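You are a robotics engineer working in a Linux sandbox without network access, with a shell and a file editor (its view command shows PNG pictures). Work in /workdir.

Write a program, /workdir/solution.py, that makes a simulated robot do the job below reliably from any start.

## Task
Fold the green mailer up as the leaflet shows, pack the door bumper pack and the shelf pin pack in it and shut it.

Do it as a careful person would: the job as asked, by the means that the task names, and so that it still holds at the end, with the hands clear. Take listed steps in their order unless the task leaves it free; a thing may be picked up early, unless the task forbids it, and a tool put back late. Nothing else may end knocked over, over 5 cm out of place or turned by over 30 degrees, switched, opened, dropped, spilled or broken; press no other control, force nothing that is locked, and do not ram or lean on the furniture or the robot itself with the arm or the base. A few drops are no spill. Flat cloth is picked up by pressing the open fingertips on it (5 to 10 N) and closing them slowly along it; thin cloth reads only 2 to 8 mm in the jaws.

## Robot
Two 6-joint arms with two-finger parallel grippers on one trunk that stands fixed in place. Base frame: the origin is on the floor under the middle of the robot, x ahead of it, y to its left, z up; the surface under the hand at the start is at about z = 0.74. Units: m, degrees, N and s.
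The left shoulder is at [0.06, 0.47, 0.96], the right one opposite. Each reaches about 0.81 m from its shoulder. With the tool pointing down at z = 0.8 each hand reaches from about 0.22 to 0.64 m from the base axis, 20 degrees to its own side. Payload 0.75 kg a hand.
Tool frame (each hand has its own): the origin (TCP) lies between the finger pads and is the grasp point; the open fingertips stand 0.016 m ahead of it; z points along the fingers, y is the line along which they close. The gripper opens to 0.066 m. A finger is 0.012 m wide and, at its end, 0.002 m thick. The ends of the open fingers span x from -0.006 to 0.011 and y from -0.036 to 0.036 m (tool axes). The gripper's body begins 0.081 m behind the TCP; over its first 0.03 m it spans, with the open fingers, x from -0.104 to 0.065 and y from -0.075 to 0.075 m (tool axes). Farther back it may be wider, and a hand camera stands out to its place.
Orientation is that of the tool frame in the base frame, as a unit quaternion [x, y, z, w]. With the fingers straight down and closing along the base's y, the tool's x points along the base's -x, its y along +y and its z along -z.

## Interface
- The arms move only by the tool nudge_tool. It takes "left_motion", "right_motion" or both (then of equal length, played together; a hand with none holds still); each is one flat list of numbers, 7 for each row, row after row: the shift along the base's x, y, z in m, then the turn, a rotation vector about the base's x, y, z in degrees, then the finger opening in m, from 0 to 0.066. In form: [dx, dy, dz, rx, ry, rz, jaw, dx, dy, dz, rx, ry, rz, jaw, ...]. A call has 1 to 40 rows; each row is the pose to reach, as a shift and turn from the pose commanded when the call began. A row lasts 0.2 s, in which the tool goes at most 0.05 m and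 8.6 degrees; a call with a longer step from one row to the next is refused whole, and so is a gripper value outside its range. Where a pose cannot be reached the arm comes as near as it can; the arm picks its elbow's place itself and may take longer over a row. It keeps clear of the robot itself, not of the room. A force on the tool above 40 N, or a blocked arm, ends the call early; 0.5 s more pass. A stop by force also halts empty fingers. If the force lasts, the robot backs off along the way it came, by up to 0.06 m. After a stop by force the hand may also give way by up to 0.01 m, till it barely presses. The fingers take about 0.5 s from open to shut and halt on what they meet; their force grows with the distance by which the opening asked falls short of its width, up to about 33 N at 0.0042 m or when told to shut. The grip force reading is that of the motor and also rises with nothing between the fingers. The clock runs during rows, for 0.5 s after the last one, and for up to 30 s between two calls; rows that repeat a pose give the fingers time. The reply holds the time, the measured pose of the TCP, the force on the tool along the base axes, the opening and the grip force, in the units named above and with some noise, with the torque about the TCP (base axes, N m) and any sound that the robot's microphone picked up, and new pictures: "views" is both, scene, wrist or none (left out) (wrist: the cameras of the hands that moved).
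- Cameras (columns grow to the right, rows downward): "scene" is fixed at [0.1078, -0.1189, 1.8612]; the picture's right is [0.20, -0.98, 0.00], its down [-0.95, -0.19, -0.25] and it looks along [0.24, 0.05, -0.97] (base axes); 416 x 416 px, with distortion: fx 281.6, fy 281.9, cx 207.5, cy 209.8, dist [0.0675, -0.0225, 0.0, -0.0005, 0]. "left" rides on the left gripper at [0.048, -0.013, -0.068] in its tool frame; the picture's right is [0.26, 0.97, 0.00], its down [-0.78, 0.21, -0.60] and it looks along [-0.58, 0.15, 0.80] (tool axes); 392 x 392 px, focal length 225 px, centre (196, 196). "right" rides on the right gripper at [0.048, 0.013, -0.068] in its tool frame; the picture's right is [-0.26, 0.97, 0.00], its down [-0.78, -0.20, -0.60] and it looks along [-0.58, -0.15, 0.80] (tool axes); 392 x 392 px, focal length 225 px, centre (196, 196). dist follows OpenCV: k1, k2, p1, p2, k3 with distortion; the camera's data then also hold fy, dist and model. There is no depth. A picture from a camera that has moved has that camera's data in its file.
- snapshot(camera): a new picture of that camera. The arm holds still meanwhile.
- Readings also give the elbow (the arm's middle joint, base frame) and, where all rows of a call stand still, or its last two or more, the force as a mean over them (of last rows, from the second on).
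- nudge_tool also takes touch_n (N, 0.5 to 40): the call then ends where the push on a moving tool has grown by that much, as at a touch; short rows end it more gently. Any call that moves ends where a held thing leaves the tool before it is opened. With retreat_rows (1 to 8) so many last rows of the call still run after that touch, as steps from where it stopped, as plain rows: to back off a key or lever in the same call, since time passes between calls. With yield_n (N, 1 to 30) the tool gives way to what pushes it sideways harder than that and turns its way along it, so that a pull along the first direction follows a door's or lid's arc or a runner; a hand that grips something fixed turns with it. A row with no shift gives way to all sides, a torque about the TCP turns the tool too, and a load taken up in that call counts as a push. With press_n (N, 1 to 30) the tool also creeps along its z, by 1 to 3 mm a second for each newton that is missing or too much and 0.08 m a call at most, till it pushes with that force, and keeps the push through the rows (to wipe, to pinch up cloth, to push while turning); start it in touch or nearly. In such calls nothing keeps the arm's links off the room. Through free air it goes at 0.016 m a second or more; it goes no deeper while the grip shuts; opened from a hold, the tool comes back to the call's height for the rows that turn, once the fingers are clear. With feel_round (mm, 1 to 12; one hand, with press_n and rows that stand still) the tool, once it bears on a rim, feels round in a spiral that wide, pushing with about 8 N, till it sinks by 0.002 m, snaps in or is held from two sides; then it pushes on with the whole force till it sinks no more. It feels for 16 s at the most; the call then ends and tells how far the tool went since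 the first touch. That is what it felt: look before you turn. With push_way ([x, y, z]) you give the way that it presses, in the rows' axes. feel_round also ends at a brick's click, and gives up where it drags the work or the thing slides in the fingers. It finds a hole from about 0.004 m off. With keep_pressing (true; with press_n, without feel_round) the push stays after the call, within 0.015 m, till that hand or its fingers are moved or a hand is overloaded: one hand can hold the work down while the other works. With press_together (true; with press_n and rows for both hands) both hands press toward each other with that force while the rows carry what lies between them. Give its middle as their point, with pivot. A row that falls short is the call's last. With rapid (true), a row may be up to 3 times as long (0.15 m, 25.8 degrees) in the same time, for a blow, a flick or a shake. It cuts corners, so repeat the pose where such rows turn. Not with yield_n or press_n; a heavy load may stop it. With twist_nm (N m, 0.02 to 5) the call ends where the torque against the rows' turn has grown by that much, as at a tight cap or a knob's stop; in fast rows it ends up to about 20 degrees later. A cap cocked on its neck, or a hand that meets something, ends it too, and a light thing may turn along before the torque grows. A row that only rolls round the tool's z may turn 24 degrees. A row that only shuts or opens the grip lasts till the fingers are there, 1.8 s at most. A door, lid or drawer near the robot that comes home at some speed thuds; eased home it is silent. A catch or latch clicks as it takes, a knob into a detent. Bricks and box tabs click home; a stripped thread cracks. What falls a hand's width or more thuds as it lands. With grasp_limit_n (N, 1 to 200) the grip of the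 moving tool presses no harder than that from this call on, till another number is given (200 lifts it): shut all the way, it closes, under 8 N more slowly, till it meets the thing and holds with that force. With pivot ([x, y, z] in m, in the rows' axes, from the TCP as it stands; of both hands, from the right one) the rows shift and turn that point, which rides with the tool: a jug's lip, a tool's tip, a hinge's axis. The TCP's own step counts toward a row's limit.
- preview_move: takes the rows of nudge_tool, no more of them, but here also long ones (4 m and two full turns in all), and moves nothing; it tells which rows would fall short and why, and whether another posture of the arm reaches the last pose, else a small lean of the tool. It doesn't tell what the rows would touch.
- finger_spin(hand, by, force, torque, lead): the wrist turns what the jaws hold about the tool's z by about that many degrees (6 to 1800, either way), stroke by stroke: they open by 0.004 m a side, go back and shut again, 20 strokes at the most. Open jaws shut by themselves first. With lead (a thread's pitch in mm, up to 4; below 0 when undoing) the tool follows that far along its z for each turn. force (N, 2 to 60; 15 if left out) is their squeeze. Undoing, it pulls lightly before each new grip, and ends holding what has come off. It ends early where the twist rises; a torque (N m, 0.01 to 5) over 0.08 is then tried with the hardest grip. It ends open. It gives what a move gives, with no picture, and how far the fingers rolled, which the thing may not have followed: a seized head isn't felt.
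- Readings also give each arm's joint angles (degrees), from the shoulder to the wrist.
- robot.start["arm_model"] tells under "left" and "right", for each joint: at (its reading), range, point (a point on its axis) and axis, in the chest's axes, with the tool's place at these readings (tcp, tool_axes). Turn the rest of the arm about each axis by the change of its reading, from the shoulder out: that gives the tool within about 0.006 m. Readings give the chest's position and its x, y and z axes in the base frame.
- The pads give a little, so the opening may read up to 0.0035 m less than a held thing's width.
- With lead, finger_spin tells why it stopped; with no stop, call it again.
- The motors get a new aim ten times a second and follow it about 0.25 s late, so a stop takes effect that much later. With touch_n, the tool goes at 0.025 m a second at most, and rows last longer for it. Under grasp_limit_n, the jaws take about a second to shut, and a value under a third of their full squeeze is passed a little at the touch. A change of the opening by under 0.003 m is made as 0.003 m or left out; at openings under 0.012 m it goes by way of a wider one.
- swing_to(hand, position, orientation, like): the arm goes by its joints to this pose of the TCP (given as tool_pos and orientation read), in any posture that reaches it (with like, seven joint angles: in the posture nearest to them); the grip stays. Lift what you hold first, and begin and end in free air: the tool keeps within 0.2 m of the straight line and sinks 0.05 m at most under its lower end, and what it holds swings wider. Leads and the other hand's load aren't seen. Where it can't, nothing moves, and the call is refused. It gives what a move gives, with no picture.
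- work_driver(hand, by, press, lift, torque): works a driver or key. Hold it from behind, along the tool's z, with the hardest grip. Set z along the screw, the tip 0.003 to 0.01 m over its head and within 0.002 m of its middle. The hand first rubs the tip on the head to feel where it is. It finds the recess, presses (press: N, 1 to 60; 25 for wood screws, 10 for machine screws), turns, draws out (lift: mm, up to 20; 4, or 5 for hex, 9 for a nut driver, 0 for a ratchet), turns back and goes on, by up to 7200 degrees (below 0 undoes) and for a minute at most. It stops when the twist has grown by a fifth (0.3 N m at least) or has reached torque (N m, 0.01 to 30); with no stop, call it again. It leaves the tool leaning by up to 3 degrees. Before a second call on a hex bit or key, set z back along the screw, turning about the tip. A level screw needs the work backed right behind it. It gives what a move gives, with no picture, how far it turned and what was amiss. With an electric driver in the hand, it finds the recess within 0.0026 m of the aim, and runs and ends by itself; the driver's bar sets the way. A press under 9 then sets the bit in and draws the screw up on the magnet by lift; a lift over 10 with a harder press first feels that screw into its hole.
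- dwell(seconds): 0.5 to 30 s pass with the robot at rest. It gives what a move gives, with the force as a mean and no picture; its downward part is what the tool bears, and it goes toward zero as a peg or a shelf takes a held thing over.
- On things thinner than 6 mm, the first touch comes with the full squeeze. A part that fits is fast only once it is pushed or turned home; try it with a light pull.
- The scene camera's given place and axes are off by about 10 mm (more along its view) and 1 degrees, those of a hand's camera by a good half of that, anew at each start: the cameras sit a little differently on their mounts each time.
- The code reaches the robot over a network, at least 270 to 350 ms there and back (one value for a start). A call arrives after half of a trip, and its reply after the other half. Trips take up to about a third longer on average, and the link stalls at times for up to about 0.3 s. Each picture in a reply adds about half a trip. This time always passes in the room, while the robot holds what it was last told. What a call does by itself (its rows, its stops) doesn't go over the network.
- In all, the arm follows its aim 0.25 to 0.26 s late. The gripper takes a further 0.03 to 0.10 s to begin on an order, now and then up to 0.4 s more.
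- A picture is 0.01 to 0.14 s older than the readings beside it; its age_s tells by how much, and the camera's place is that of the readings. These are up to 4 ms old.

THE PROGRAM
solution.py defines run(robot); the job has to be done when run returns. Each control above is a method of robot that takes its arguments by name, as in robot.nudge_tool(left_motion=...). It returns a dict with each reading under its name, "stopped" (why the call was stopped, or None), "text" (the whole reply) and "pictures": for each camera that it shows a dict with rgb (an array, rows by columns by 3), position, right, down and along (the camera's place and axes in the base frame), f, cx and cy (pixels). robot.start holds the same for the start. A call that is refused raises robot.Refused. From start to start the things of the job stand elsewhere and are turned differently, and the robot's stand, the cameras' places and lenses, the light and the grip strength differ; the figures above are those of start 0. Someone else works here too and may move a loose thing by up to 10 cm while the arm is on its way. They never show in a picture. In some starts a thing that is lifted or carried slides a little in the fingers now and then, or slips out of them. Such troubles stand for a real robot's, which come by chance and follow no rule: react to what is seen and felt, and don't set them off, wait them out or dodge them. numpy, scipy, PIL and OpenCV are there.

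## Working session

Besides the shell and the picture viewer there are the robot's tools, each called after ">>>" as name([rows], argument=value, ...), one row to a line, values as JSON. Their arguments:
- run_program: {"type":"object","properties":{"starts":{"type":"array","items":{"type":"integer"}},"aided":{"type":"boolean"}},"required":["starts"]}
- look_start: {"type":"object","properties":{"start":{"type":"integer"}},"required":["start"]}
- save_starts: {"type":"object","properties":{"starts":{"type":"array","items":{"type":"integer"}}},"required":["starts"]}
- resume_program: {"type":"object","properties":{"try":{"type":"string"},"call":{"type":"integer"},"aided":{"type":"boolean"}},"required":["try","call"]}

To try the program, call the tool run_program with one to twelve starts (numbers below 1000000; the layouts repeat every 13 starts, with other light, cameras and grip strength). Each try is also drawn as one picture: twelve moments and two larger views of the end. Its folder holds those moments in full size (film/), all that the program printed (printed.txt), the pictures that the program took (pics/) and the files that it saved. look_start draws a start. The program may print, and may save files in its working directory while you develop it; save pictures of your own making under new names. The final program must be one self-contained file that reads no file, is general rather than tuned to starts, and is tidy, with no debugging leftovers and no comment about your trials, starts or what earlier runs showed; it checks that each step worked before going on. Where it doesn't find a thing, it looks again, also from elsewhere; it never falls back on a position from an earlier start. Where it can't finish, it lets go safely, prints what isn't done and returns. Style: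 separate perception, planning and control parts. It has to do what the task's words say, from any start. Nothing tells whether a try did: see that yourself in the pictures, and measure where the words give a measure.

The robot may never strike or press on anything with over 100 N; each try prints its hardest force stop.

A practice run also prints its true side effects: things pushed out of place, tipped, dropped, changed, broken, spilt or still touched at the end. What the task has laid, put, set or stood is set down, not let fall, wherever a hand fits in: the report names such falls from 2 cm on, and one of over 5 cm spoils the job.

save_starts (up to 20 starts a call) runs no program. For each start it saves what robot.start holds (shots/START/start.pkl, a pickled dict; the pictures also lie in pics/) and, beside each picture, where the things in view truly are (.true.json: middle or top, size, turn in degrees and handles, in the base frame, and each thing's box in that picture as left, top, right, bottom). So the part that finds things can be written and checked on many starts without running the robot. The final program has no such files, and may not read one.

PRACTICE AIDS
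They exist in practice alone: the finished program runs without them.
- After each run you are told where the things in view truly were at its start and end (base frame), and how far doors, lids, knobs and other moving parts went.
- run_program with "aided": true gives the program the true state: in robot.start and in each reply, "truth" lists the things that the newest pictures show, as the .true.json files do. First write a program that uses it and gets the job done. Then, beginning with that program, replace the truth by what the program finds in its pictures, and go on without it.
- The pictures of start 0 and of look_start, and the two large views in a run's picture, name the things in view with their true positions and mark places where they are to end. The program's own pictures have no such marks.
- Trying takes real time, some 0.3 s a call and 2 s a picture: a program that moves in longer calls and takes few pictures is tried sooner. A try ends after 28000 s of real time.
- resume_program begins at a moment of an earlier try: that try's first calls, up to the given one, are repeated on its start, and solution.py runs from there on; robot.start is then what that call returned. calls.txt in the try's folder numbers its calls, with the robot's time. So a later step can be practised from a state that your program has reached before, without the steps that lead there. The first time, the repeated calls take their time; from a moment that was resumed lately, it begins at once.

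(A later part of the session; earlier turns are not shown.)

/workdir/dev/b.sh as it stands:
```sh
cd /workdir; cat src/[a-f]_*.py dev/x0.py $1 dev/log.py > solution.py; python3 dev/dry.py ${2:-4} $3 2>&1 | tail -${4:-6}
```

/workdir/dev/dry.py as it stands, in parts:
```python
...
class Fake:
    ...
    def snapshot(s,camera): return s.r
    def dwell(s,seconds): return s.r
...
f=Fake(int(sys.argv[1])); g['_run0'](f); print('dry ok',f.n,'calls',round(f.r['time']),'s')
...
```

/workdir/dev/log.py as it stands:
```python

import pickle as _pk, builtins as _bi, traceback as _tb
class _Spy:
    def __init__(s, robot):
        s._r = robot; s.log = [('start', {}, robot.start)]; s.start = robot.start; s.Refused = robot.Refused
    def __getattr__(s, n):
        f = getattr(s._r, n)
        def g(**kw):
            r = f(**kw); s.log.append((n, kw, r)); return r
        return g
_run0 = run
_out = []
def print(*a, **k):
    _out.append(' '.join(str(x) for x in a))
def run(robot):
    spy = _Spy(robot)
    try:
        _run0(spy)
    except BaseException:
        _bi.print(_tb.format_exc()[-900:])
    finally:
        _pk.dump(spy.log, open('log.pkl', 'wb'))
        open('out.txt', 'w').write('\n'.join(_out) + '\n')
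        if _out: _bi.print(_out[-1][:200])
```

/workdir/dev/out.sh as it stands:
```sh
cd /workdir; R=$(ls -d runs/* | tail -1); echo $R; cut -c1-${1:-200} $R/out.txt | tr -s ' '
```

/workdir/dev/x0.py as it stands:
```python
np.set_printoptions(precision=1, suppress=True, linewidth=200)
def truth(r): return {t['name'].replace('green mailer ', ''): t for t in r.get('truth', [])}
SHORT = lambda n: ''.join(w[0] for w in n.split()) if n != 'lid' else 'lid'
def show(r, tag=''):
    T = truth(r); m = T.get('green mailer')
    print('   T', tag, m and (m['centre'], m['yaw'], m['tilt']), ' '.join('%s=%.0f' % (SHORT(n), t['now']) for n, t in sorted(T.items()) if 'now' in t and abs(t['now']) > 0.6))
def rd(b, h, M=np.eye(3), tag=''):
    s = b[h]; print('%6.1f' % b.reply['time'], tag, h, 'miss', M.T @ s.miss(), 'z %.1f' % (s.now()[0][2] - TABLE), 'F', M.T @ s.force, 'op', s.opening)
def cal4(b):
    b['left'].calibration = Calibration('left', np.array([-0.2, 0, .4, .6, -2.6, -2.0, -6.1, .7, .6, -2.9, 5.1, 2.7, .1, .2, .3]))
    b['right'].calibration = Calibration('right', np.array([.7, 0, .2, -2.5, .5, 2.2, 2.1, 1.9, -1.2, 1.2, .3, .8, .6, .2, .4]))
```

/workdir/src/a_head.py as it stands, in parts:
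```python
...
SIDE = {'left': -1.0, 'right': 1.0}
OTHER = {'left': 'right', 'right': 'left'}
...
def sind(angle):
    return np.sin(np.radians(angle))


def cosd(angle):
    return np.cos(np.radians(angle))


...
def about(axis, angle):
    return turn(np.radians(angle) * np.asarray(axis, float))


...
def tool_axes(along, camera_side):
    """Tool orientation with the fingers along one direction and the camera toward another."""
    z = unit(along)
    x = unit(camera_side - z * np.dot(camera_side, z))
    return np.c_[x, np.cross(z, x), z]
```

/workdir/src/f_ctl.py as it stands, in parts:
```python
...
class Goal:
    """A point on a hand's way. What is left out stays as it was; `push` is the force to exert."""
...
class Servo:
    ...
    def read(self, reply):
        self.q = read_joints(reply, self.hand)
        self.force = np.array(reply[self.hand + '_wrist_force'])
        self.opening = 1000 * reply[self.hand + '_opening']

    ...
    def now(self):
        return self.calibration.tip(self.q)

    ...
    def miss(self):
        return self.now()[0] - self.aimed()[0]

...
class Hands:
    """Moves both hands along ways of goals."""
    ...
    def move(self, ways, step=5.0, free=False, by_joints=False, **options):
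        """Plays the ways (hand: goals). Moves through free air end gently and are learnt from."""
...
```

>>> run_program(starts=[4], aided=true)

```text
start 4: the program ran to its end; ended at 29 s after 12 calls; force stops 0; side effects: spares is still touched; picture: runs/014_start4/film.png
truly, at the start (base frame, m): green mailer middle [0.334, 0.038, 0.741], turned -94.0 degrees; door bumper pack middle [0.454, -0.21, 0.749], turned 110.0 degrees; green mailer inside top [0.338, 0.038, 0.743], turned -94.0 degrees; shelf pin pack middle [0.48, 0.357, 0.749], turned -172.0 degrees; green mailer right outer wall middle [0.323, -0.097, 0.741], turned to 0.0 degrees (shut 90.0, open 0.0); green mailer right wall top middle [0.321, -0.131, 0.741], turned to 0.0 degrees (shut 90.0, open 0.0); green mailer right back ear middle [0.418, -0.098, 0.741], turned to 0.0 degrees (shut 90.0, open 0.0); green mailer right inner wall middle [0.318, -0.166, 0.741], turned to 0.0 degrees (shut 90.0, open 0.0); green mailer right front ear middle [0.23, -0.083, 0.741], turned to -0.0 degrees (shut 90.0, open 0.0); green mailer back wall middle [0.429, 0.031, 0.741], turned to -0.0 degrees (shut 90.0, open 0.0); green mailer front wall middle [0.239, 0.045, 0.741], turned to 0.0 degrees (shut 90.0, open 0.0); green mailer left wall top middle [0.347, 0.207, 0.741], turned to 0.0 degrees (shut 90.0, open 0.0); green mailer right lid wing middle [0.515, -0.092, 0.741], turned to 0.0 degrees (shut 90.0, open 0.0); green mailer left inner wall middle [0.349, 0.241, 0.741], turned to 0.0 degrees (shut 90.0, open 0.0); green mailer left outer wall middle [0.344, 0.173, 0.741], turned to 0.0 degrees (shut 90.0, open 0.0); green mailer lid middle [0.523, 0.023, 0.741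], turned to -0.0 degrees (shut 90.0, open 0.0)
truly, at the end (base frame, m): green mailer middle [0.334, 0.038, 0.741], turned -94.0 degrees; door bumper pack middle [0.454, -0.21, 0.749], turned 110.0 degrees; green mailer inside top [0.338, 0.038, 0.743], turned -94.0 degrees; shelf pin pack middle [0.48, 0.357, 0.749], turned -172.0 degrees; green mailer right back ear middle [0.418, -0.097, 0.742], turned to 0.9 degrees (shut 90.0, open 0.0); green mailer back wall middle [0.429, 0.031, 0.741], turned to -0.0 degrees (shut 90.0, open 0.0); green mailer right wall top middle [0.321, -0.131, 0.741], turned to -0.0 degrees (shut 90.0, open 0.0); green mailer right outer wall middle [0.323, -0.097, 0.741], turned to 0.0 degrees (shut 90.0, open 0.0); green mailer right inner wall middle [0.318, -0.166, 0.741], turned to -0.0 degrees (shut 90.0, open 0.0); green mailer left outer wall middle [0.344, 0.173, 0.742], turned to 0.0 degrees (shut 90.0, open 0.0); green mailer right lid wing middle [0.515, -0.092, 0.742], turned to 0.0 degrees (shut 90.0, open 0.0); green mailer front wall middle [0.239, 0.045, 0.742], turned to 0.0 degrees (shut 90.0, open 0.0); green mailer left back ear middle [0.437, 0.159, 0.742], turned to 0.0 degrees (shut 90.0, open 0.0); green mailer left wall top middle [0.347, 0.207, 0.742], turned to -0.0 degrees (shut 90.0, open 0.0); green mailer lid middle [0.523, 0.023, 0.742], turned to 0.0 degrees (shut 90.0, open 0.0); green mailer left front ear middle [0.25, 0.173, 0.742], turned to 0.0 degrees (shut 90.0, open 0.0)
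truly, parts that move: green mailer right outer wall turns from 90 (shut) to 0 (open) degrees: 0 at the start, 0 to 0 on the way, 0 at the end; green mailer right wall top turns from 90 (shut) to 0 (open) degrees: 0 at the start, 0 to 0 on the way, -0 at the end; green mailer right back ear turns from 90 (shut) to 0 (open) degrees: 0 at the start, 0 to 0.9 on the way, 0.9 at the end; green mailer right inner wall turns from 90 (shut) to 0 (open) degrees: 0 at the start, 0 to 0 on the way, -0 at the end; green mailer right front ear turns from 90 (shut) to 0 (open) degrees: -0 at the start, -0 to -0 on the way, -0 at the end; green mailer back wall turns from 90 (shut) to 0 (open) degrees: -0 at the start, -0 to -0 on the way, -0 at the end; green mailer front wall turns from 90 (shut) to 0 (open) degrees: 0 at the start, 0 to 0 on the way, 0 at the end; green mailer left wall top turns from 90 (shut) to 0 (open) degrees: 0 at the start, 0 to 0 on the way, -0 at the end
   T released ([0.334, 0.038, 0.741], -94.0, 0) rbe=1
```

```bash
cd /workdir; sh dev/out.sh
```

```text
runs/014_start4
60 [1.4 0.8 0.7] [-0.2 -2. 1.4] [ 33.6 27.9 103.1 35.6 36.7 11.8]
25 [-0.1 -0.4 0.2] [-0.8 -0. -0.4] [ 33.8 32.8 103.3 39.9 32.5 6.9]
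10 [-2.5 1.5 -0. ] [0.6 1.3 0.5] [ 33.9 35.1 102.5 41.1 31.6 5. ]
 14.4 left miss [-1.5 -1.4 0.8] z 5.8 F [ 2.2 0.6 19.9] op 66.0
 16.2 right miss [0. 0. 0.] z 4.6 F [ 2.3 -1.9 1.4] op 0.0
 17.9 down right miss [-0. -0.2 -1.6] z -0.8 F [-0.6 0.2 9.7] op 0.0
 T ([0.334, 0.038, 0.741], -94.0, 0) 
 20.4 in right miss [ 8.3 2.8 -1.4] z -0.6 F [ 9.4 -5.9 11.6] op 0.0
 T ([0.334, 0.038, 0.741], -94.0, 0) 
 22.4 12.0 right miss [ 0.2 -1.2 -0.6] z 12.5 F [-0.4 0.7 -2.8] op 0.0
 T ([0.334, 0.038, 0.741], -94.0, 0) rbe=1
 24.3 24.0 right miss [ 1.3 0. -1.7] z 22.4 F [ 0.1 0.2 -3.2] op 0.0
 T ([0.334, 0.038, 0.741], -94.0, 0) rbe=1
 26.3 36.0 right miss [ 1.4 -1.1 -0.9] z 33.1 F [ 0.7 0.4 -2.9] op 0.0
 T ([0.334, 0.038, 0.741], -94.0, 0) rbe=1
 T released ([0.334, 0.038, 0.741], -94.0, 0) rbe=1
```

```bash
cd /workdir; cat > dev/e10.py <<'E'
def run(robot):
    b = Hands(robot); cal4(b)
    M = about(Z, -94.4); c = np.array([333.75, 37.93, 740])
    U0, V, _ = M.T
    variants = [(12, 3, 0), (22, 3, 0), (45, 14, 1), (60, 14, 1), (12, 8, 0), (35, 3, 0), (22, 0, 0), (5, 3, 0)]
    for h in ('right', 'left'):
        o = OTHER[h]; U = U0 * SIDE[h]; W = lambda u, v, w: c + u * U + v * V + w * Z
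        RL = tool_axes(-Z + 0.4 * U, -V); tipL = W(-10, 40, 3)
        b.move({o: [Goal(tipL + 120 * Z - 50 * U, RL, 0)], h: [Goal(W(170, 90, 120), tool_axes(-Z - .3 * U, -V), 66)]}, 30, free=True, by_joints=True)
        for dz in (40, 10): b.move({o: [Goal(tipL + dz * Z)]}, 20, free=True)
        b.move({o: [Goal(tipL), Goal(push=-18 * Z)]}, 4); rd(b, o, M)
        for name, hinge, L, vv in (('back ear', 99.9, 60.4, 92), ('inner wall', 170, 64, 0)):
          while variants:
            lean, over, ram = variants.pop(0); print('==', h, name, lean, over, ram)
            R = tool_axes(-Z * cosd(lean) - U * sind(lean), -V); out = R[:, 1] * np.sign(R[:, 1] @ U)
            def at(phi, rad, dz=0.0):
                d = U * cosd(phi) + Z * sind(phi)
                return W(hinge, vv, 2.5 * sind(lean) + dz) + d * rad - 33 * out
            p = at(0, L + 6)
            b.move({h: [Goal(p + 60 * Z, R)]}, 30, free=True, by_joints=True)
            b.move({h: [Goal(p + 20 * Z, R)]}, 20, free=True)
            b.move({h: [Goal(p + 6 * Z)]}, 5, free=True)
            def say(t):
                pp, RR = b[h].now(); f = pp + 33 * RR[:, 1] * np.sign(RR[:, 1] @ U) - c
                print(t, 'finger u %.1f z %.1f' % (f @ U - hinge - L, f[2]), 'F', np.array([U, V, Z]) @ b[h].force, ' '.join('%s=%.0f' % (SHORT(n), t['now']) for n, t in sorted(truth(b.reply).items()) if abs(t.get('now', 0)) > 0.6))
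            b.move({h: [Goal(p), Goal(push=-3 * Z), Goal()]}, 2); say('down')
            b.move({h: [Goal(at(0, L - over)), Goal()]}, 2, views='wrist'); say('in')
            for a0, a1 in ((0, 4), (4, 12), (12, 24), (24, 36)):
                b.move({h: [Goal(at(a, L - (6 if ram else over)), push=0 * Z) for a in np.linspace(a0, a1, 6)[1:]]}, views='wrist'); say(a1)
            b.move({h: [Goal(at(36, L + 15))]}, 4, views='wrist'); say('released')
            b.move({h: [Goal(at(0, L + 30, 80))]}, 20)
            if truth(b.reply).get(h + ' ' + name, {}).get('now', 0) + truth(b.reply).get(h + ' wall top', {}).get('now', 0) * (name != 'back ear') > 2.5: break
        b.move({o: [Goal(push=0 * Z), Goal(tipL + 100 * Z - 50 * U)]}, 20)
E
sh dev/b.sh dev/e10.py 4
```

```text
dry ok 98 calls 213 s
```

>>> run_program(starts=[4], aided=true)

```text
start 4: the program ran to its end; ended at 215 s after 98 calls; force stops 0; side effects: none; picture: runs/015_start4/film.png
truly, at the start (base frame, m): green mailer middle [0.334, 0.038, 0.741], turned -94.0 degrees; door bumper pack middle [0.454, -0.21, 0.749], turned 110.0 degrees; green mailer inside top [0.338, 0.038, 0.743], turned -94.0 degrees; shelf pin pack middle [0.48, 0.357, 0.749], turned -172.0 degrees; green mailer right outer wall middle [0.323, -0.097, 0.741], turned to 0.0 degrees (shut 90.0, open 0.0); green mailer right wall top middle [0.321, -0.131, 0.741], turned to 0.0 degrees (shut 90.0, open 0.0); green mailer right back ear middle [0.418, -0.098, 0.741], turned to 0.0 degrees (shut 90.0, open 0.0); green mailer right inner wall middle [0.318, -0.166, 0.741], turned to 0.0 degrees (shut 90.0, open 0.0); green mailer right front ear middle [0.23, -0.083, 0.741], turned to -0.0 degrees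 (shut 90.0, open 0.0); green mailer back wall middle [0.429, 0.031, 0.741], turned to -0.0 degrees (shut 90.0, open 0.0); green mailer front wall middle [0.239, 0.045, 0.741], turned to 0.0 degrees (shut 90.0, open 0.0); green mailer left wall top middle [0.347, 0.207, 0.741], turned to 0.0 degrees (shut 90.0, open 0.0); green mailer right lid wing middle [0.515, -0.092, 0.741], turned to 0.0 degrees (shut 90.0, open 0.0); green mailer left inner wall middle [0.349, 0.241, 0.741], turned to 0.0 degrees (shut 90.0, open 0.0); green mailer left outer wall middle [0.344, 0.173, 0.741], turned to 0.0 degrees (shut 90.0, open 0.0); green mailer lid middle [0.523, 0.023, 0.741], turned to -0.0 degrees (shut 90.0, open 0.0)
truly, at the end (base frame, m): green mailer middle [0.333, 0.04, 0.742], turned -94.0 degrees; door bumper pack middle [0.479, -0.189, 0.749], turned 114.0 degrees; green mailer inside top [0.337, 0.039, 0.743], turned -94.0 degrees; shelf pin pack middle [0.48, 0.357, 0.749], turned -172.0 degrees; green mailer right outer wall middle [0.324, -0.095, 0.742], turned to 0.0 degrees (shut 90.0, open 0.0); green mailer right back ear middle [0.419, -0.095, 0.742], turned to 0.1 degrees (shut 90.0, open 0.0); green mailer left back ear middle [0.436, 0.161, 0.742], turned to 0.0 degrees (shut 90.0, open 0.0); green mailer back wall middle [0.429, 0.033, 0.742], turned to -0.0 degrees (shut 90.0, open 0.0); green mailer right wall top middle [0.322, -0.13, 0.742], turned to -0.0 degrees (shut 90.0, open 0.0); green mailer left wall top middle [0.345, 0.209, 0.742], turned to -0.0 degrees (shut 90.0, open 0.0); green mailer left inner wall middle [0.348, 0.243, 0.742], turned to -0.0 degrees (shut 90.0, open 0.0); green mailer left outer wall middle [0.343, 0.174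, 0.742], turned to 0.0 degrees (shut 90.0, open 0.0); green mailer left lid wing middle [0.532, 0.142, 0.742], turned to 0.0 degrees (shut 90.0, open 0.0); green mailer right inner wall middle [0.319, -0.164, 0.742], turned to -0.0 degrees (shut 90.0, open 0.0); green mailer right front ear middle [0.231, -0.082, 0.742], turned to 0.0 degrees (shut 90.0, open 0.0); green mailer front wall middle [0.238, 0.046, 0.742], turned to 0.0 degrees (shut 90.0, open 0.0)
truly, parts that move: green mailer right outer wall turns from 90 (shut) to 0 (open) degrees: 0 at the start, 0 to 0 on the way, 0 at the end; green mailer right wall top turns from 90 (shut) to 0 (open) degrees: 0 at the start, 0 to 0 on the way, -0 at the end; green mailer right back ear turns from 90 (shut) to 0 (open) degrees: 0 at the start, 0 to 7.2 on the way, 0.1 at the end; green mailer right inner wall turns from 90 (shut) to 0 (open) degrees: 0 at the start, 0 to 0 on the way, -0 at the end; green mailer right front ear turns from 90 (shut) to 0 (open) degrees: -0 at the start, -0 to -0 on the way, 0 at the end; green mailer back wall turns from 90 (shut) to 0 (open) degrees: -0 at the start, -0 to -0 on the way, -0 at the end; green mailer front wall turns from 90 (shut) to 0 (open) degrees: 0 at the start, 0 to 0 on the way, 0 at the end; green mailer left wall top turns from 90 (shut) to 0 (open) degrees: 0 at the start, 0 to 0 on the way, -0 at the end
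 211.9  right miss [ 1.7 -1.1 -0.5] z 2.5 F [-1.3  1.1 17.1] op 0.0
```

```bash
cd /workdir; sh dev/out.sh
```

```text
runs/015_start4
 12.1 left miss [ 0.2 -0.3 -0.2] z 2.8 F [ 5.4 2.8 14.9] op 0.0
== right back ear 12 3 0
down finger u 6.8 z -0.6 F [-1.1 0. 5.9] 
in finger u 1.2 z -0.6 F [ 4.5 -3.1 2.3] 
4 finger u -1.4 z 3.8 F [ 1.1 1.2 -2.8] rbe=3
12 finger u -3.4 z 10.4 F [-0.5 -0.4 -3.1] 
24 finger u -6.0 z 23.2 F [-0.1 -0.4 -2.5] 
36 finger u -11.9 z 33.0 F [ 0.6 -0.6 -1.9] 
released finger u 0.4 z 45.6 F [-3.9 3.4 -2.4] 
== right back ear 22 3 0
down finger u 6.6 z -0.3 F [-0.6 1.9 4.8] 
in finger u 4.1 z -0.2 F [ 6.3 -5. 6.6] 
4 finger u -2.7 z 4.1 F [ 0.1 -0.6 -2.8] 
12 finger u -4.2 z 12.2 F [-0.5 0.6 -3.2] 
24 finger u -6.7 z 24.0 F [ 0.2 -0.5 -2.9] 
36 finger u -12.5 z 33.2 F [ 0.2 0. -2.1] 
released finger u 0.2 z 44.8 F [-3. 3.2 -0.9] 
== right back ear 45 14 1
down finger u 5.7 z 2.9 F [ 1.3 -1.1 8.6] 
in finger u -3.4 z 0.2 F [10.7 -6.2 10.3] 
4 finger u -4.9 z 4.8 F [-2. 2. -4.] 
12 finger u -6.1 z 11.5 F [-2.1 1.4 -3.1] 
24 finger u -10.6 z 22.9 F [ 0.9 0.2 -3. ] 
36 finger u -16.0 z 33.7 F [ 0.4 -0.3 -3.2] 
released finger u 0.1 z 45.2 F [-2.3 3.4 -3. ] 
== right back ear 60 14 1
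down finger u 0.7 z 12.3 F [ 0.7 -2.4 19.4] 
in finger u -12.5 z 12.6 F [ 7.7 -4.7 19.9] 
4 finger u -8.4 z 12.9 F [-0.9 1.2 3.1] 
12 finger u -6.5 z 11.6 F [-2. 1.8 -3.6] 
24 finger u -10.2 z 24.8 F [-0.9 0.5 -2.9] 
36 finger u -15.4 z 33.4 F [-0.3 -0.8 -2.5] 
released finger u 1.8 z 44.8 F [-2.1 3.1 -1.9] 
== right back ear 12 8 0
down finger u 5.6 z -0.7 F [ 0.5 -1.4 7.7] 
in finger u 0.2 z -0.5 F [ 8.3 -5.8 8.9] 
4 finger u -3.4 z 1.1 F [ 2.8 0.5 -3.1] rbe=1
12 finger u -3.8 z 7.7 F [ 2.4 -0. -3.3] rbe=7
24 finger u -11.4 z 19.9 F [ 0.3 -0.6 -2.5] 
36 finger u -16.5 z 29.3 F [-0.2 -0.9 -3.1] 
released finger u 0.7 z 43.6 F [-3.7 3.6 -2.7] 
== right back ear 35 3 0
down finger u 7.1 z 0.2 F [-0.1 1.8 3.6] 
in finger u 2.7 z 0.1 F [ 4.7 -4.3 5.6] 
4 finger u -4.3 z 7.4 F [-1.5 1.5 -2.7] 
12 finger u -3.7 z 14.2 F [-0.8 0.3 -2.8] 
24 finger u -6.5 z 24.6 F [-0.3 0.3 -2.4] 
36 finger u -12.5 z 34.7 F [ 0.1 0.7 -3.5] 
released finger u 1.1 z 45.8 F [-3. 3.8 -2.4] 
== right back ear 22 0 0
down finger u 7.9 z -0.3 F [ 0.1 -0.2 4.3] 
in finger u 3.1 z -0.0 F [ 4.4 -3.4 2.6] 
4 finger u -0.3 z 4.4 F [ 0.2 0.2 -3.1] 
12 finger u -1.7 z 13.7 F [-0.6 0.4 -1.9] 
24 finger u -3.4 z 24.1 F [-0.1 -0. -2.2] 
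36 finger u -11.0 z 35.3 F [-0.1 -1.2 -2.6] 
released finger u -0.5 z 45.0 F [-2.9 2.6 -2.5] 
== right back ear 5 3 0
down finger u 5.9 z -0.9 F [ 0.7 0.8 10.3] 
in finger u 4.4 z -1.0 F [ 8.7 -5.4 8.1] 
4 finger u -1.6 z 2.3 F [ 0.4 -0.3 -2.9] 
12 finger u -2.8 z 9.8 F [-0. -0.7 -3.1] 
24 finger u -7.2 z 21.6 F [ 0.3 0.4 -3.1] 
36 finger u -12.9 z 33.1 F [ 0.1 -1.1 -1.1] 
released finger u 0.8 z 43.3 F [-4. 3.5 -1.5] 
 211.9 right miss [ 1.7 -1.1 -0.5] z 2.5 F [-1.3 1.1 17.1] op 0.0
```

```bash
cd /workdir
python3 - <<'E'
s=open('/workdir/dev/e10.py').read()
s=s.replace("[(12, 3, 0), (22, 3, 0), (45, 14, 1), (60, 14, 1), (12, 8, 0), (35, 3, 0), (22, 0, 0), (5, 3, 0)]","[(55, 22, 1), (40, 22, 1), (12, 8, 0), (12, 14, 0), (22, 12, 0), (5, 10, 0)]")
s=s.replace("for h in ('right', 'left')","for h in ('left',)")
s=s.replace("(('back ear', 99.9, 60.4, 92), ('inner wall', 170, 64, 0))","(('back ear', 99.9, 60.4, 92), ('inner wall', 170, 64, 0), ('front ear', 99.9, 60.4, -85))")
s=s.replace("-18 * Z","-24 * Z").replace("W(-10, 40, 3)","W(-10, 20, 3)")
s=s.replace("((0, 4), (4, 12), (12, 24), (24, 36))","((0, 22),)")
s=s.replace("(6 if ram else over)","(12 if ram else over)").replace("at(36, L + 15)","at(22, L + 15)")
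open('/workdir/dev/e10.py','w').write(s)
E
sh dev/b.sh dev/e10.py 4
```

```text
dry ok 53 calls 124 s
```

>>> run_program(starts=[4], aided=true)

```text
start 4: the program ran to its end; ended at 124 s after 53 calls; force stops 0; side effects: none; picture: runs/016_start4/film.png
truly, at the start (base frame, m): green mailer middle [0.334, 0.038, 0.741], turned -94.0 degrees; door bumper pack middle [0.454, -0.21, 0.749], turned 110.0 degrees; green mailer inside top [0.338, 0.038, 0.743], turned -94.0 degrees; shelf pin pack middle [0.48, 0.357, 0.749], turned -172.0 degrees; green mailer right outer wall middle [0.323, -0.097, 0.741], turned to 0.0 degrees (shut 90.0, open 0.0); green mailer right wall top middle [0.321, -0.131, 0.741], turned to 0.0 degrees (shut 90.0, open 0.0); green mailer right back ear middle [0.418, -0.098, 0.741], turned to 0.0 degrees (shut 90.0, open 0.0); green mailer right inner wall middle [0.318, -0.166, 0.741], turned to 0.0 degrees (shut 90.0, open 0.0); green mailer right front ear middle [0.23, -0.083, 0.741], turned to -0.0 degrees (shut 90.0, open 0.0); green mailer back wall middle [0.429, 0.031, 0.741], turned to -0.0 degrees (shut 90.0, open 0.0); green mailer front wall middle [0.239, 0.045, 0.741], turned to 0.0 degrees (shut 90.0, open 0.0); green mailer left wall top middle [0.347, 0.207, 0.741], turned to 0.0 degrees (shut 90.0, open 0.0); green mailer right lid wing middle [0.515, -0.092, 0.741], turned to 0.0 degrees (shut 90.0, open 0.0); green mailer left inner wall middle [0.349, 0.241, 0.741], turned to 0.0 degrees (shut 90.0, open 0.0); green mailer left outer wall middle [0.344, 0.173, 0.741], turned to 0.0 degrees (shut 90.0, open 0.0); green mailer lid middle [0.523, 0.023, 0.741], turned to -0.0 degrees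 (shut 90.0, open 0.0)
truly, at the end (base frame, m): green mailer middle [0.333, 0.036, 0.741], turned -95.0 degrees; door bumper pack middle [0.454, -0.21, 0.749], turned 110.0 degrees; green mailer inside top [0.337, 0.036, 0.743], turned -95.0 degrees; shelf pin pack middle [0.48, 0.357, 0.749], turned -172.0 degrees; green mailer left inner wall middle [0.349, 0.239, 0.742], turned to 0.5 degrees (shut 90.0, open 0.0); green mailer left wall top middle [0.347, 0.205, 0.742], turned to 0.3 degrees (shut 90.0, open 0.0); green mailer right outer wall middle [0.322, -0.099, 0.742], turned to 0.0 degrees (shut 90.0, open 0.0); green mailer left outer wall middle [0.344, 0.171, 0.742], turned to 0.0 degrees (shut 90.0, open 0.0); green mailer back wall middle [0.428, 0.028, 0.742], turned to 0.0 degrees (shut 90.0, open 0.0); green mailer right back ear middle [0.417, -0.1, 0.742], turned to 0.0 degrees (shut 90.0, open 0.0); green mailer right wall top middle [0.319, -0.133, 0.742], turned to -0.0 degrees (shut 90.0, open 0.0); green mailer left back ear middle [0.437, 0.157, 0.743], turned to 3.6 degrees (shut 90.0, open 0.0); green mailer left front ear middle [0.249, 0.172, 0.742], turned to 0.0 degrees (shut 90.0, open 0.0); green mailer front wall middle [0.238, 0.044, 0.742], turned to 0.0 degrees (shut 90.0, open 0.0); green mailer right front ear middle [0.229, -0.085, 0.742], turned to 0.0 degrees (shut 90.0, open 0.0); green mailer right inner wall middle [0.317, -0.168, 0.742], turned to -0.0 degrees (shut 90.0, open 0.0)
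truly, parts that move: green mailer right outer wall turns from 90 (shut) to 0 (open) degrees: 0 at the start, 0 to 0 on the way, 0 at the end; green mailer right wall top turns from 90 (shut) to 0 (open) degrees: 0 at the start, 0 to 0 on the way, -0 at the end; green mailer right back ear turns from 90 (shut) to 0 (open) degrees: 0 at the start, 0 to 0 on the way, 0 at the end; green mailer right inner wall turns from 90 (shut) to 0 (open) degrees: 0 at the start, 0 to 0 on the way, -0 at the end; green mailer right front ear turns from 90 (shut) to 0 (open) degrees: -0 at the start, -0 to -0 on the way, 0 at the end; green mailer back wall turns from 90 (shut) to 0 (open) degrees: -0 at the start, -0 to -0 on the way, 0 at the end; green mailer front wall turns from 90 (shut) to 0 (open) degrees: 0 at the start, 0 to 0 on the way, 0 at the end; green mailer left wall top turns from 90 (shut) to 0 (open) degrees: 0 at the start, 0 to 5.1 on the way, 0.3 at the end
released finger u 8.7 z 30.5 F [-2.5  2.8 -2.7] lbe=4
```

```bash
cd /workdir; sh dev/out.sh
```

```text
runs/016_start4
 11.3 right miss [ 2.6 -0.7 -0.7] z 2.3 F [-5. 2.4 18.9] op 0.0
== left back ear 55 22 1
down finger u 7.1 z 1.1 F [-0.9 -0.8 5.1] 
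in finger u -1.2 z 1.1 F [ 9.1 -3.8 7.2] 
22 finger u -16.0 z 18.7 F [-1.1 2.9 -2.5] 
released finger u 10.5 z 28.5 F [-1.2 3. -2.6] 
== left back ear 40 22 1
down finger u 7.0 z 0.6 F [ 0.7 -0.9 5.1] 
in finger u -2.2 z 0.7 F [12. -6.1 7.6] 
22 finger u -14.3 z 16.8 F [-0.5 -0.9 -2.4] lbe=1
released finger u 9.5 z 26.8 F [-1.7 3.3 -3.7] lbe=1
== left back ear 12 8 0
down finger u 6.4 z -0.4 F [-0.6 -0.4 7.6] lbe=1
in finger u 1.0 z -0.5 F [ 5.7 -4.6 5.8] lbe=1
22 finger u -4.4 z 15.8 F [ 2.7 -0.7 -3.6] lbe=17
released finger u 8.5 z 28.0 F [-2. 4.8 -1.5] lbe=1
== left back ear 12 14 0
down finger u 6.4 z -0.4 F [-2.1 0.5 7.9] lbe=1
in finger u -2.4 z -0.3 F [ 7.7 -6.3 6.3] lbe=1
22 finger u -4.3 z 12.9 F [ 4. -1. -2.1] lbe=15
released finger u 8.6 z 27.4 F [-2.4 3.4 -2.4] lbe=2
== left back ear 22 12 0
down finger u 7.4 z -0.1 F [-1.7 1.4 7. ] lbe=2
in finger u -0.5 z 0.0 F [ 6.3 -4.6 7.3] lbe=2
22 finger u -5.7 z 15.5 F [ 2.8 0.3 -2.7] lbe=18
released finger u 9.2 z 26.9 F [-2. 3.4 -3.5] lbe=4
== left inner wall 5 10 0
down finger u 5.8 z -0.5 F [-0.6 1.1 5.7] lbe=4
in finger u -1.5 z -0.5 F [ 7.8 -4.8 8.2] lbe=4
22 finger u -3.3 z 19.3 F [ 5.6 -1.9 -2.1] lbe=4 liw=5 low=4 lwt=5
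released finger u 8.7 z 30.5 F [-2.5 2.8 -2.7] lbe=4
```

```bash
cd /workdir
cat > dev/e11.py <<'E'
def run(robot):
    b = Hands(robot); cal4(b)
    M = about(Z, -94.4); c = np.array([333.75, 37.93, 740])
    U0, V, _ = M.T
    h = 'left'; o = OTHER[h]; U = U0 * SIDE[h]; W = lambda u, v, w: c + u * U + v * V + w * Z
    RL = tool_axes(-Z + 0.5 * U, -V); tipL = W(-35, 10, 3)
    b.move({o: [Goal(tipL + 120 * Z - 50 * U, RL, 0)], h: [Goal(W(170, 90, 120), tool_axes(-Z - .3 * U, -V), 66)]}, 30, free=True, by_joints=True)
    for dz in (40, 10): b.move({o: [Goal(tipL + dz * Z)]}, 20, free=True)
    b.move({o: [Goal(tipL), Goal(push=-24 * Z)]}, 4)
    def say(t): print('%.0f' % b.reply['time'], t, 'miss', np.array([U, V, Z]) @ b[h].miss(), 'F', np.array([U, V, Z]) @ b[h].force, ' '.join('%s=%.0f' % (SHORT(n), t['now']) for n, t in sorted(truth(b.reply).items()) if abs(t.get('now', 0)) > 0.6))
    for name, hinge, L, vv in (('back ear', 99.9, 60.4, 92), ('outer wall', 103.2, 130.8, 0)):
        lean = 17
        R = tool_axes(-Z * cosd(lean) - U * sind(lean), -V); out = R[:, 1] * np.sign(R[:, 1] @ U)
        def at(phi, rad, dz=0.0, half=33, off=0):
            d = U * cosd(phi) + Z * sind(phi); n = -U * sind(phi) + Z * cosd(phi)
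            return W(hinge, vv, 2.5 * sind(lean) + dz) + d * rad - half * out - off * n
        p = at(0, L + 6)
        b.move({h: [Goal(p + 80 * Z, R, 66)]}, 30, free=True, by_joints=True)
        b.move({h: [Goal(p + 20 * Z, R)]}, 20, free=True)
        b.move({h: [Goal(p + 6 * Z)]}, 5, free=True)
        b.move({h: [Goal(p), Goal(push=-3 * Z), Goal()]}, 2)
        b.move({h: [Goal(at(0, L - 11)), Goal()]}, 2)
        b.move({h: [Goal(at(a, L - 11), push=0 * Z) for a in np.arange(1, 16) * 4]}, 12, views='wrist'); say('scoop 60')
        b.move({h: [Goal(at(50, L + 10)), Goal(at(15, L + 25))]}, 10, views='wrist'); say('released')
        R = tool_axes(-Z * cosd(30) - U * sind(30), -V)
        for top in (90, 120, 150, 168) if name == 'back ear' else (90, 110):
            b.move({h: [Goal(at(0, 75 if name == 'back ear' else 120, 25, 0), R, 0), Goal(at(0, 70, 10, 0))]}, 15)
            way = [Goal(at(a, 48, 1, 0, 3.5)) for a in np.arange(12, top + 1, 6)]
            b.move({h: way}, 7, views='wrist'); say(top)
            b.move({h: way[-2::-2] + [Goal(at(0, 75, 15, 0))]}, 20, views='wrist'); say('released')
        robot.dwell(seconds=20); b.reply = robot.snapshot(camera=h); b.reply['time'] = 0; say('later')
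        b.move({h: [Goal(at(0, 110, 30, 0)), Goal(at(0, 130, 100, 0))]}, 20)
E
sh dev/b.sh dev/e11.py 4
```

```text
dry ok 38 calls 2 s
```

>>> run_program(starts=[4], aided=true)

```text
start 4: the program ran to its end; ended at 161 s after 42 calls; force stops 0; side effects: spares is still touched; picture: runs/017_start4/film.png
truly, at the start (base frame, m): green mailer middle [0.334, 0.038, 0.741], turned -94.0 degrees; door bumper pack middle [0.454, -0.21, 0.749], turned 110.0 degrees; green mailer inside top [0.338, 0.038, 0.743], turned -94.0 degrees; shelf pin pack middle [0.48, 0.357, 0.749], turned -172.0 degrees; green mailer right outer wall middle [0.323, -0.097, 0.741], turned to 0.0 degrees (shut 90.0, open 0.0); green mailer right wall top middle [0.321, -0.131, 0.741], turned to 0.0 degrees (shut 90.0, open 0.0); green mailer right back ear middle [0.418, -0.098, 0.741], turned to 0.0 degrees (shut 90.0, open 0.0); green mailer right inner wall middle [0.318, -0.166, 0.741], turned to 0.0 degrees (shut 90.0, open 0.0); green mailer right front ear middle [0.23, -0.083, 0.741], turned to -0.0 degrees (shut 90.0, open 0.0); green mailer back wall middle [0.429, 0.031, 0.741], turned to -0.0 degrees (shut 90.0, open 0.0); green mailer front wall middle [0.239, 0.045, 0.741], turned to 0.0 degrees (shut 90.0, open 0.0); green mailer left wall top middle [0.347, 0.207, 0.741], turned to 0.0 degrees (shut 90.0, open 0.0); green mailer right lid wing middle [0.515, -0.092, 0.741], turned to 0.0 degrees (shut 90.0, open 0.0); green mailer left inner wall middle [0.349, 0.241, 0.741], turned to 0.0 degrees (shut 90.0, open 0.0); green mailer left outer wall middle [0.344, 0.173, 0.741], turned to 0.0 degrees (shut 90.0, open 0.0); green mailer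 lid middle [0.523, 0.023, 0.741], turned to -0.0 degrees (shut 90.0, open 0.0)
truly, at the end (base frame, m): green mailer middle [0.333, 0.037, 0.741], turned -95.0 degrees; door bumper pack middle [0.454, -0.21, 0.749], turned 110.0 degrees; green mailer inside top [0.337, 0.036, 0.743], turned -95.0 degrees; shelf pin pack middle [0.48, 0.357, 0.749], turned -172.0 degrees; green mailer right outer wall middle [0.322, -0.098, 0.742], turned to 0.0 degrees (shut 90.0, open 0.0); green mailer back wall middle [0.429, 0.029, 0.741], turned to 0.0 degrees (shut 90.0, open 0.0); green mailer front wall middle [0.238, 0.044, 0.742], turned to 0.0 degrees (shut 90.0, open 0.0); green mailer left inner wall middle [0.35, 0.24, 0.742], turned to -0.2 degrees (shut 90.0, open 0.0); green mailer right back ear middle [0.417, -0.099, 0.742], turned to 0.0 degrees (shut 90.0, open 0.0); green mailer right wall top middle [0.32, -0.133, 0.742], turned to -0.0 degrees (shut 90.0, open 0.0); green mailer left wall top middle [0.347, 0.206, 0.742], turned to -0.4 degrees (shut 90.0, open 0.0); green mailer right front ear middle [0.229, -0.084, 0.742], turned to -0.0 degrees (shut 90.0, open 0.0); green mailer left outer wall middle [0.344, 0.171, 0.742], turned to 0.4 degrees (shut 90.0, open 0.0); green mailer right inner wall middle [0.317, -0.167, 0.742], turned to -0.0 degrees (shut 90.0, open 0.0); green mailer left back ear middle [0.435, 0.131, 0.77], turned to 85.3 degrees (shut 90.0, open 0.0); green mailer lid middle [0.522, 0.021, 0.741], turned to -0.0 degrees (shut 90.0, open 0.0)
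truly, parts that move: green mailer right outer wall turns from 90 (shut) to 0 (open) degrees: 0 at the start, 0 to 0 on the way, 0 at the end; green mailer right wall top turns from 90 (shut) to 0 (open) degrees: 0 at the start, 0 to 0 on the way, -0 at the end; green mailer right back ear turns from 90 (shut) to 0 (open) degrees: 0 at the start, 0 to 0 on the way, 0 at the end; green mailer right inner wall turns from 90 (shut) to 0 (open) degrees: 0 at the start, 0 to 0 on the way, -0 at the end; green mailer right front ear turns from 90 (shut) to 0 (open) degrees: -0 at the start, -0 to -0 on the way, -0 at the end; green mailer back wall turns from 90 (shut) to 0 (open) degrees: -0 at the start, -0 to -0 on the way, 0 at the end; green mailer front wall turns from 90 (shut) to 0 (open) degrees: 0 at the start, 0 to 0 on the way, 0 at the end; green mailer left wall top turns from 90 (shut) to 0 (open) degrees: 0 at the start, -0.4 to 0 on the way, -0.4 at the end
0 later miss [-0.3  1.4  0.9] F [-1.1  3.  -2.9] lbe=85
```

```bash
cd /workdir; sh dev/out.sh
```

```text
runs/017_start4
28 scoop 60 miss [13.9 5.9 1.4] F [ 7.4 -4.1 5.1] lbe=49
30 released miss [0.1 1.8 0.4] F [0. 0.3 1.8] lbe=21
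36 90 miss [ 2.5 0.7 -1. ] F [ 1.2 -3.7 0.1] lbe=84
39 released miss [-1.1 0. -0.7] F [-0.9 2.9 -2.7] lbe=42
46 120 miss [ 2.8 2. -1.2] F [ 3. -2.7 1.5] lbe=114
50 released miss [-0.3 1.8 -1.2] F [-1.6 3.6 -2.7] lbe=58
57 150 miss [-0. 1.9 0.4] F [ 2.1 -3.3 0.8] lbe=145
61 released miss [ 0.2 0.6 -2.1] F [-1. 4.1 -2. ] lbe=75
70 168 miss [0.3 0.8 3. ] F [ 2. -3.2 1.7] lbe=161
74 released miss [-0.2 0.7 -0.4] F [-1.6 3. -2.7] lbe=85
0 later miss [-0.2 0.7 -0.4] F [-1.6 3. -2.7] lbe=85
114 scoop 60 miss [ 2.1 -0.4 -1.9] F [ 1.8 -2.3 0.4] lbe=85
118 released miss [-0.6 -0.8 -0.8] F [-0.8 0.2 1.6] lbe=85
124 90 miss [ 1.2 0. -0.9] F [ 1.9 -2.2 1.2] lbe=85
127 released miss [1. 1.1 1.2] F [-0.9 2. -2.9] lbe=85
134 110 miss [ 1.3 -0.9 -0. ] F [ 1.7 -2.5 0.8] lbe=85
137 released miss [-0.3 1.4 0.9] F [-1.1 3. -2.9] lbe=85
0 later miss [-0.3 1.4 0.9] F [-1.1 3. -2.9] lbe=85
```

```bash
cd /workdir
cut -c1-90 runs/017_start4/calls.txt | head -16; cat > dev/e12.py <<'E'
def run(robot):
    b = Hands(robot); cal4(b)
    M = about(Z, -94.6); c = np.array([333.3, 36.8, 740])
    U0, V, _ = M.T
    h = 'left'; U = U0 * SIDE[h]; W = lambda u, v, w: c + u * U + v * V + w * Z
    def say(t): print('%.0f' % b.reply['time'], t, 'F', np.array([U, V, Z]) @ b[h].force, ' '.join('%s=%.1f' % (SHORT(n), t['now']) for n, t in sorted(truth(b.reply).items()) if abs(t.get('now', 0)) > 0.6))
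    def at(phi, rad, dz=0.0, off=0):
        d = U * cosd(phi) + Z * sind(phi); n = -U * sind(phi) + Z * cosd(phi)
        return W(99.9, 92, 0.7 + dz) + d * rad - off * n
    R = tool_axes(-Z * cosd(30) - U * sind(30), -V)
    b.move({h: [Goal(at(0, 90, 25), R, 0)]}, 15, free=True)
    def fold(top, hold):
        b.move({h: [Goal(at(0, 70, 10))]}, 15)
        way = [Goal(at(a, 48, 1, 3.5)) for a in np.arange(12, top + 1, 6)]
        b.move({h: way}, 10, views='wrist'); say('fold %d hold %d' % (top, hold))
        if hold: robot.dwell(seconds=hold)
        b.move({h: way[-2::-2] + [Goal(at(0, 75, 15))]}, 20, views='wrist'); say('released')
    fold(90, 0); fold(90, 0); fold(90, 5); fold(90, 25); fold(90, 0)
    b.move({h: [Goal(at(0, 80, 80)), Goal(at(90, 80), tool_axes(-Z - .1 * U, -V)), Goal(at(95, 48))]}, 20)
    for low in (25, 0):
        way = [Goal(at(a, 48, 1, -3)) for a in np.arange(75, low - 1, -5)]
        b.move({h: way}, 10, views='wrist'); say('back %d' % low)
        b.move({h: way[::-2] + [Goal(at(95, 48))]}, 20, views='wrist'); say('released')
    b.move({h: [Goal(at(90, 80)), Goal(at(0, 80, 80), R), Goal(at(0, 80, 20))]}, 20)
    fold(90, 0); fold(120, 0)
E
sh dev/b.sh dev/e12.py 4
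```

```text
1 6.1 s nudge_tool
2 8.4 s nudge_tool
3 10.0 s nudge_tool
4 12.8 s nudge_tool
5 14.8 s nudge_tool
6 16.8 s nudge_tool
7 18.7 s nudge_tool
8 20.9 s nudge_tool
9 23.8 s nudge_tool
10 27.6 s nudge_tool
11 30.2 s nudge_tool
12 32.1 s nudge_tool
13 36.4 s nudge_tool
14 39.2 s nudge_tool
15 40.9 s nudge_tool
16 46.3 s nudge_tool
dry ok 28 calls 80 s
```

>>> resume_program(try="017_start4", call=11, aided=true)

```text
start 4: the program ran to its end; ended at 141 s after 30 calls; force stops 0; side effects: spares is still touched; picture: runs/018_start4/film.png
truly, at the start (base frame, m): green mailer middle [0.334, 0.038, 0.741], turned -94.0 degrees; door bumper pack middle [0.454, -0.21, 0.749], turned 110.0 degrees; green mailer inside top [0.338, 0.038, 0.743], turned -94.0 degrees; shelf pin pack middle [0.48, 0.357, 0.749], turned -172.0 degrees; green mailer right outer wall middle [0.323, -0.097, 0.741], turned to 0.0 degrees (shut 90.0, open 0.0); green mailer right wall top middle [0.321, -0.131, 0.741], turned to 0.0 degrees (shut 90.0, open 0.0); green mailer right back ear middle [0.418, -0.098, 0.741], turned to 0.0 degrees (shut 90.0, open 0.0); green mailer right inner wall middle [0.318, -0.166, 0.741], turned to 0.0 degrees (shut 90.0, open 0.0); green mailer right front ear middle [0.23, -0.083, 0.741], turned to -0.0 degrees (shut 90.0, open 0.0); green mailer back wall middle [0.429, 0.031, 0.741], turned to -0.0 degrees (shut 90.0, open 0.0); green mailer front wall middle [0.239, 0.045, 0.741], turned to 0.0 degrees (shut 90.0, open 0.0); green mailer left wall top middle [0.347, 0.207, 0.741], turned to 0.0 degrees (shut 90.0, open 0.0); green mailer right lid wing middle [0.515, -0.092, 0.741], turned to 0.0 degrees (shut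 90.0, open 0.0); green mailer left inner wall middle [0.349, 0.241, 0.741], turned to 0.0 degrees (shut 90.0, open 0.0); green mailer left outer wall middle [0.344, 0.173, 0.741], turned to 0.0 degrees (shut 90.0, open 0.0); green mailer lid middle [0.523, 0.023, 0.741], turned to -0.0 degrees (shut 90.0, open 0.0)
truly, at the end (base frame, m): green mailer middle [0.333, 0.037, 0.741], turned -95.0 degrees; door bumper pack middle [0.454, -0.21, 0.749], turned 110.0 degrees; green mailer inside top [0.337, 0.036, 0.743], turned -95.0 degrees; shelf pin pack middle [0.48, 0.357, 0.749], turned -172.0 degrees; green mailer left back ear middle [0.437, 0.144, 0.766], turned to 57.2 degrees (shut 90.0, open 0.0); green mailer right outer wall middle [0.322, -0.098, 0.742], turned to 0.0 degrees (shut 90.0, open 0.0); green mailer back wall middle [0.429, 0.029, 0.741], turned to 0.0 degrees (shut 90.0, open 0.0); green mailer left wall top middle [0.347, 0.206, 0.741], turned to 0.0 degrees (shut 90.0, open 0.0); green mailer left inner wall middle [0.35, 0.24, 0.741], turned to -0.0 degrees (shut 90.0, open 0.0); green mailer left outer wall middle [0.344, 0.171, 0.741], turned to 0.0 degrees (shut 90.0, open 0.0); green mailer front wall middle [0.238, 0.044, 0.742], turned to 0.0 degrees (shut 90.0, open 0.0); green mailer right back ear middle [0.417, -0.099, 0.742], turned to 0.0 degrees (shut 90.0, open 0.0); green mailer left lid wing middle [0.533, 0.136, 0.742], turned to 0.0 degrees (shut 90.0, open 0.0); green mailer right wall top middle [0.319, -0.133, 0.742], turned to -0.0 degrees (shut 90.0, open 0.0); green mailer right front ear middle [0.229, -0.084, 0.742], turned to 0.0 degrees (shut 90.0, open 0.0); green mailer right inner wall middle [0.317, -0.167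, 0.742], turned to -0.0 degrees (shut 90.0, open 0.0)
truly, parts that move: green mailer right outer wall turns from 90 (shut) to 0 (open) degrees: 0 at the start, 0 to 0 on the way, 0 at the end; green mailer right wall top turns from 90 (shut) to 0 (open) degrees: 0 at the start, 0 to 0 on the way, -0 at the end; green mailer right back ear turns from 90 (shut) to 0 (open) degrees: 0 at the start, 0 to 0 on the way, 0 at the end; green mailer right inner wall turns from 90 (shut) to 0 (open) degrees: 0 at the start, 0 to 0 on the way, -0 at the end; green mailer right front ear turns from 90 (shut) to 0 (open) degrees: -0 at the start, -0 to -0 on the way, 0 at the end; green mailer back wall turns from 90 (shut) to 0 (open) degrees: -0 at the start, -0 to -0 on the way, 0 at the end; green mailer front wall turns from 90 (shut) to 0 (open) degrees: 0 at the start, 0 to 0 on the way, 0 at the end; green mailer left wall top turns from 90 (shut) to 0 (open) degrees: 0 at the start, 0 to 0 on the way, 0 at the end
141 released F [-0.3  3.2 -2. ] lbe=57.2
```

```bash
cd /workdir; sh dev/out.sh
```

```text
runs/018_start4
38 fold 90 hold 0 F [ 3.2 -3.5 1.4] lbe=85.1
40 released F [-2.2 4. -2.1] lbe=41.9
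46 fold 90 hold 0 F [ 2.1 -4.2 0.4] lbe=84.5
48 released F [-1.7 2. -1.6] lbe=44.0
54 fold 90 hold 5 F [ 1.7 -3. 0.4] lbe=83.9
62 released F [-2.2 3.9 -2.8] lbe=48.5
68 fold 90 hold 25 F [ 3. -4. 0.7] lbe=84.3
96 released F [-0.9 3. -2.6] lbe=49.6
101 fold 90 hold 0 F [ 2.7 -2.8 0.7] lbe=84.4
104 released F [-1.9 2.6 -2.3] lbe=49.6
110 back 25 F [-0.6 0.1 1. ] lbe=28.5
113 released F [ 2.3 -3.7 0.2] lbe=39.2
117 back 0 F [-1.2 0.8 1.4] lbe=3.9
120 released F [ 2.3 -4. 0.9] lbe=19.8
128 fold 90 hold 0 F [ 2.5 -4. 1.3] lbe=85.9
131 released F [-1.7 3.6 -2.7] lbe=42.0
137 fold 120 hold 0 F [ 2.9 -3.2 0. ] lbe=112.8
141 released F [-0.3 3.2 -2. ] lbe=57.2
```

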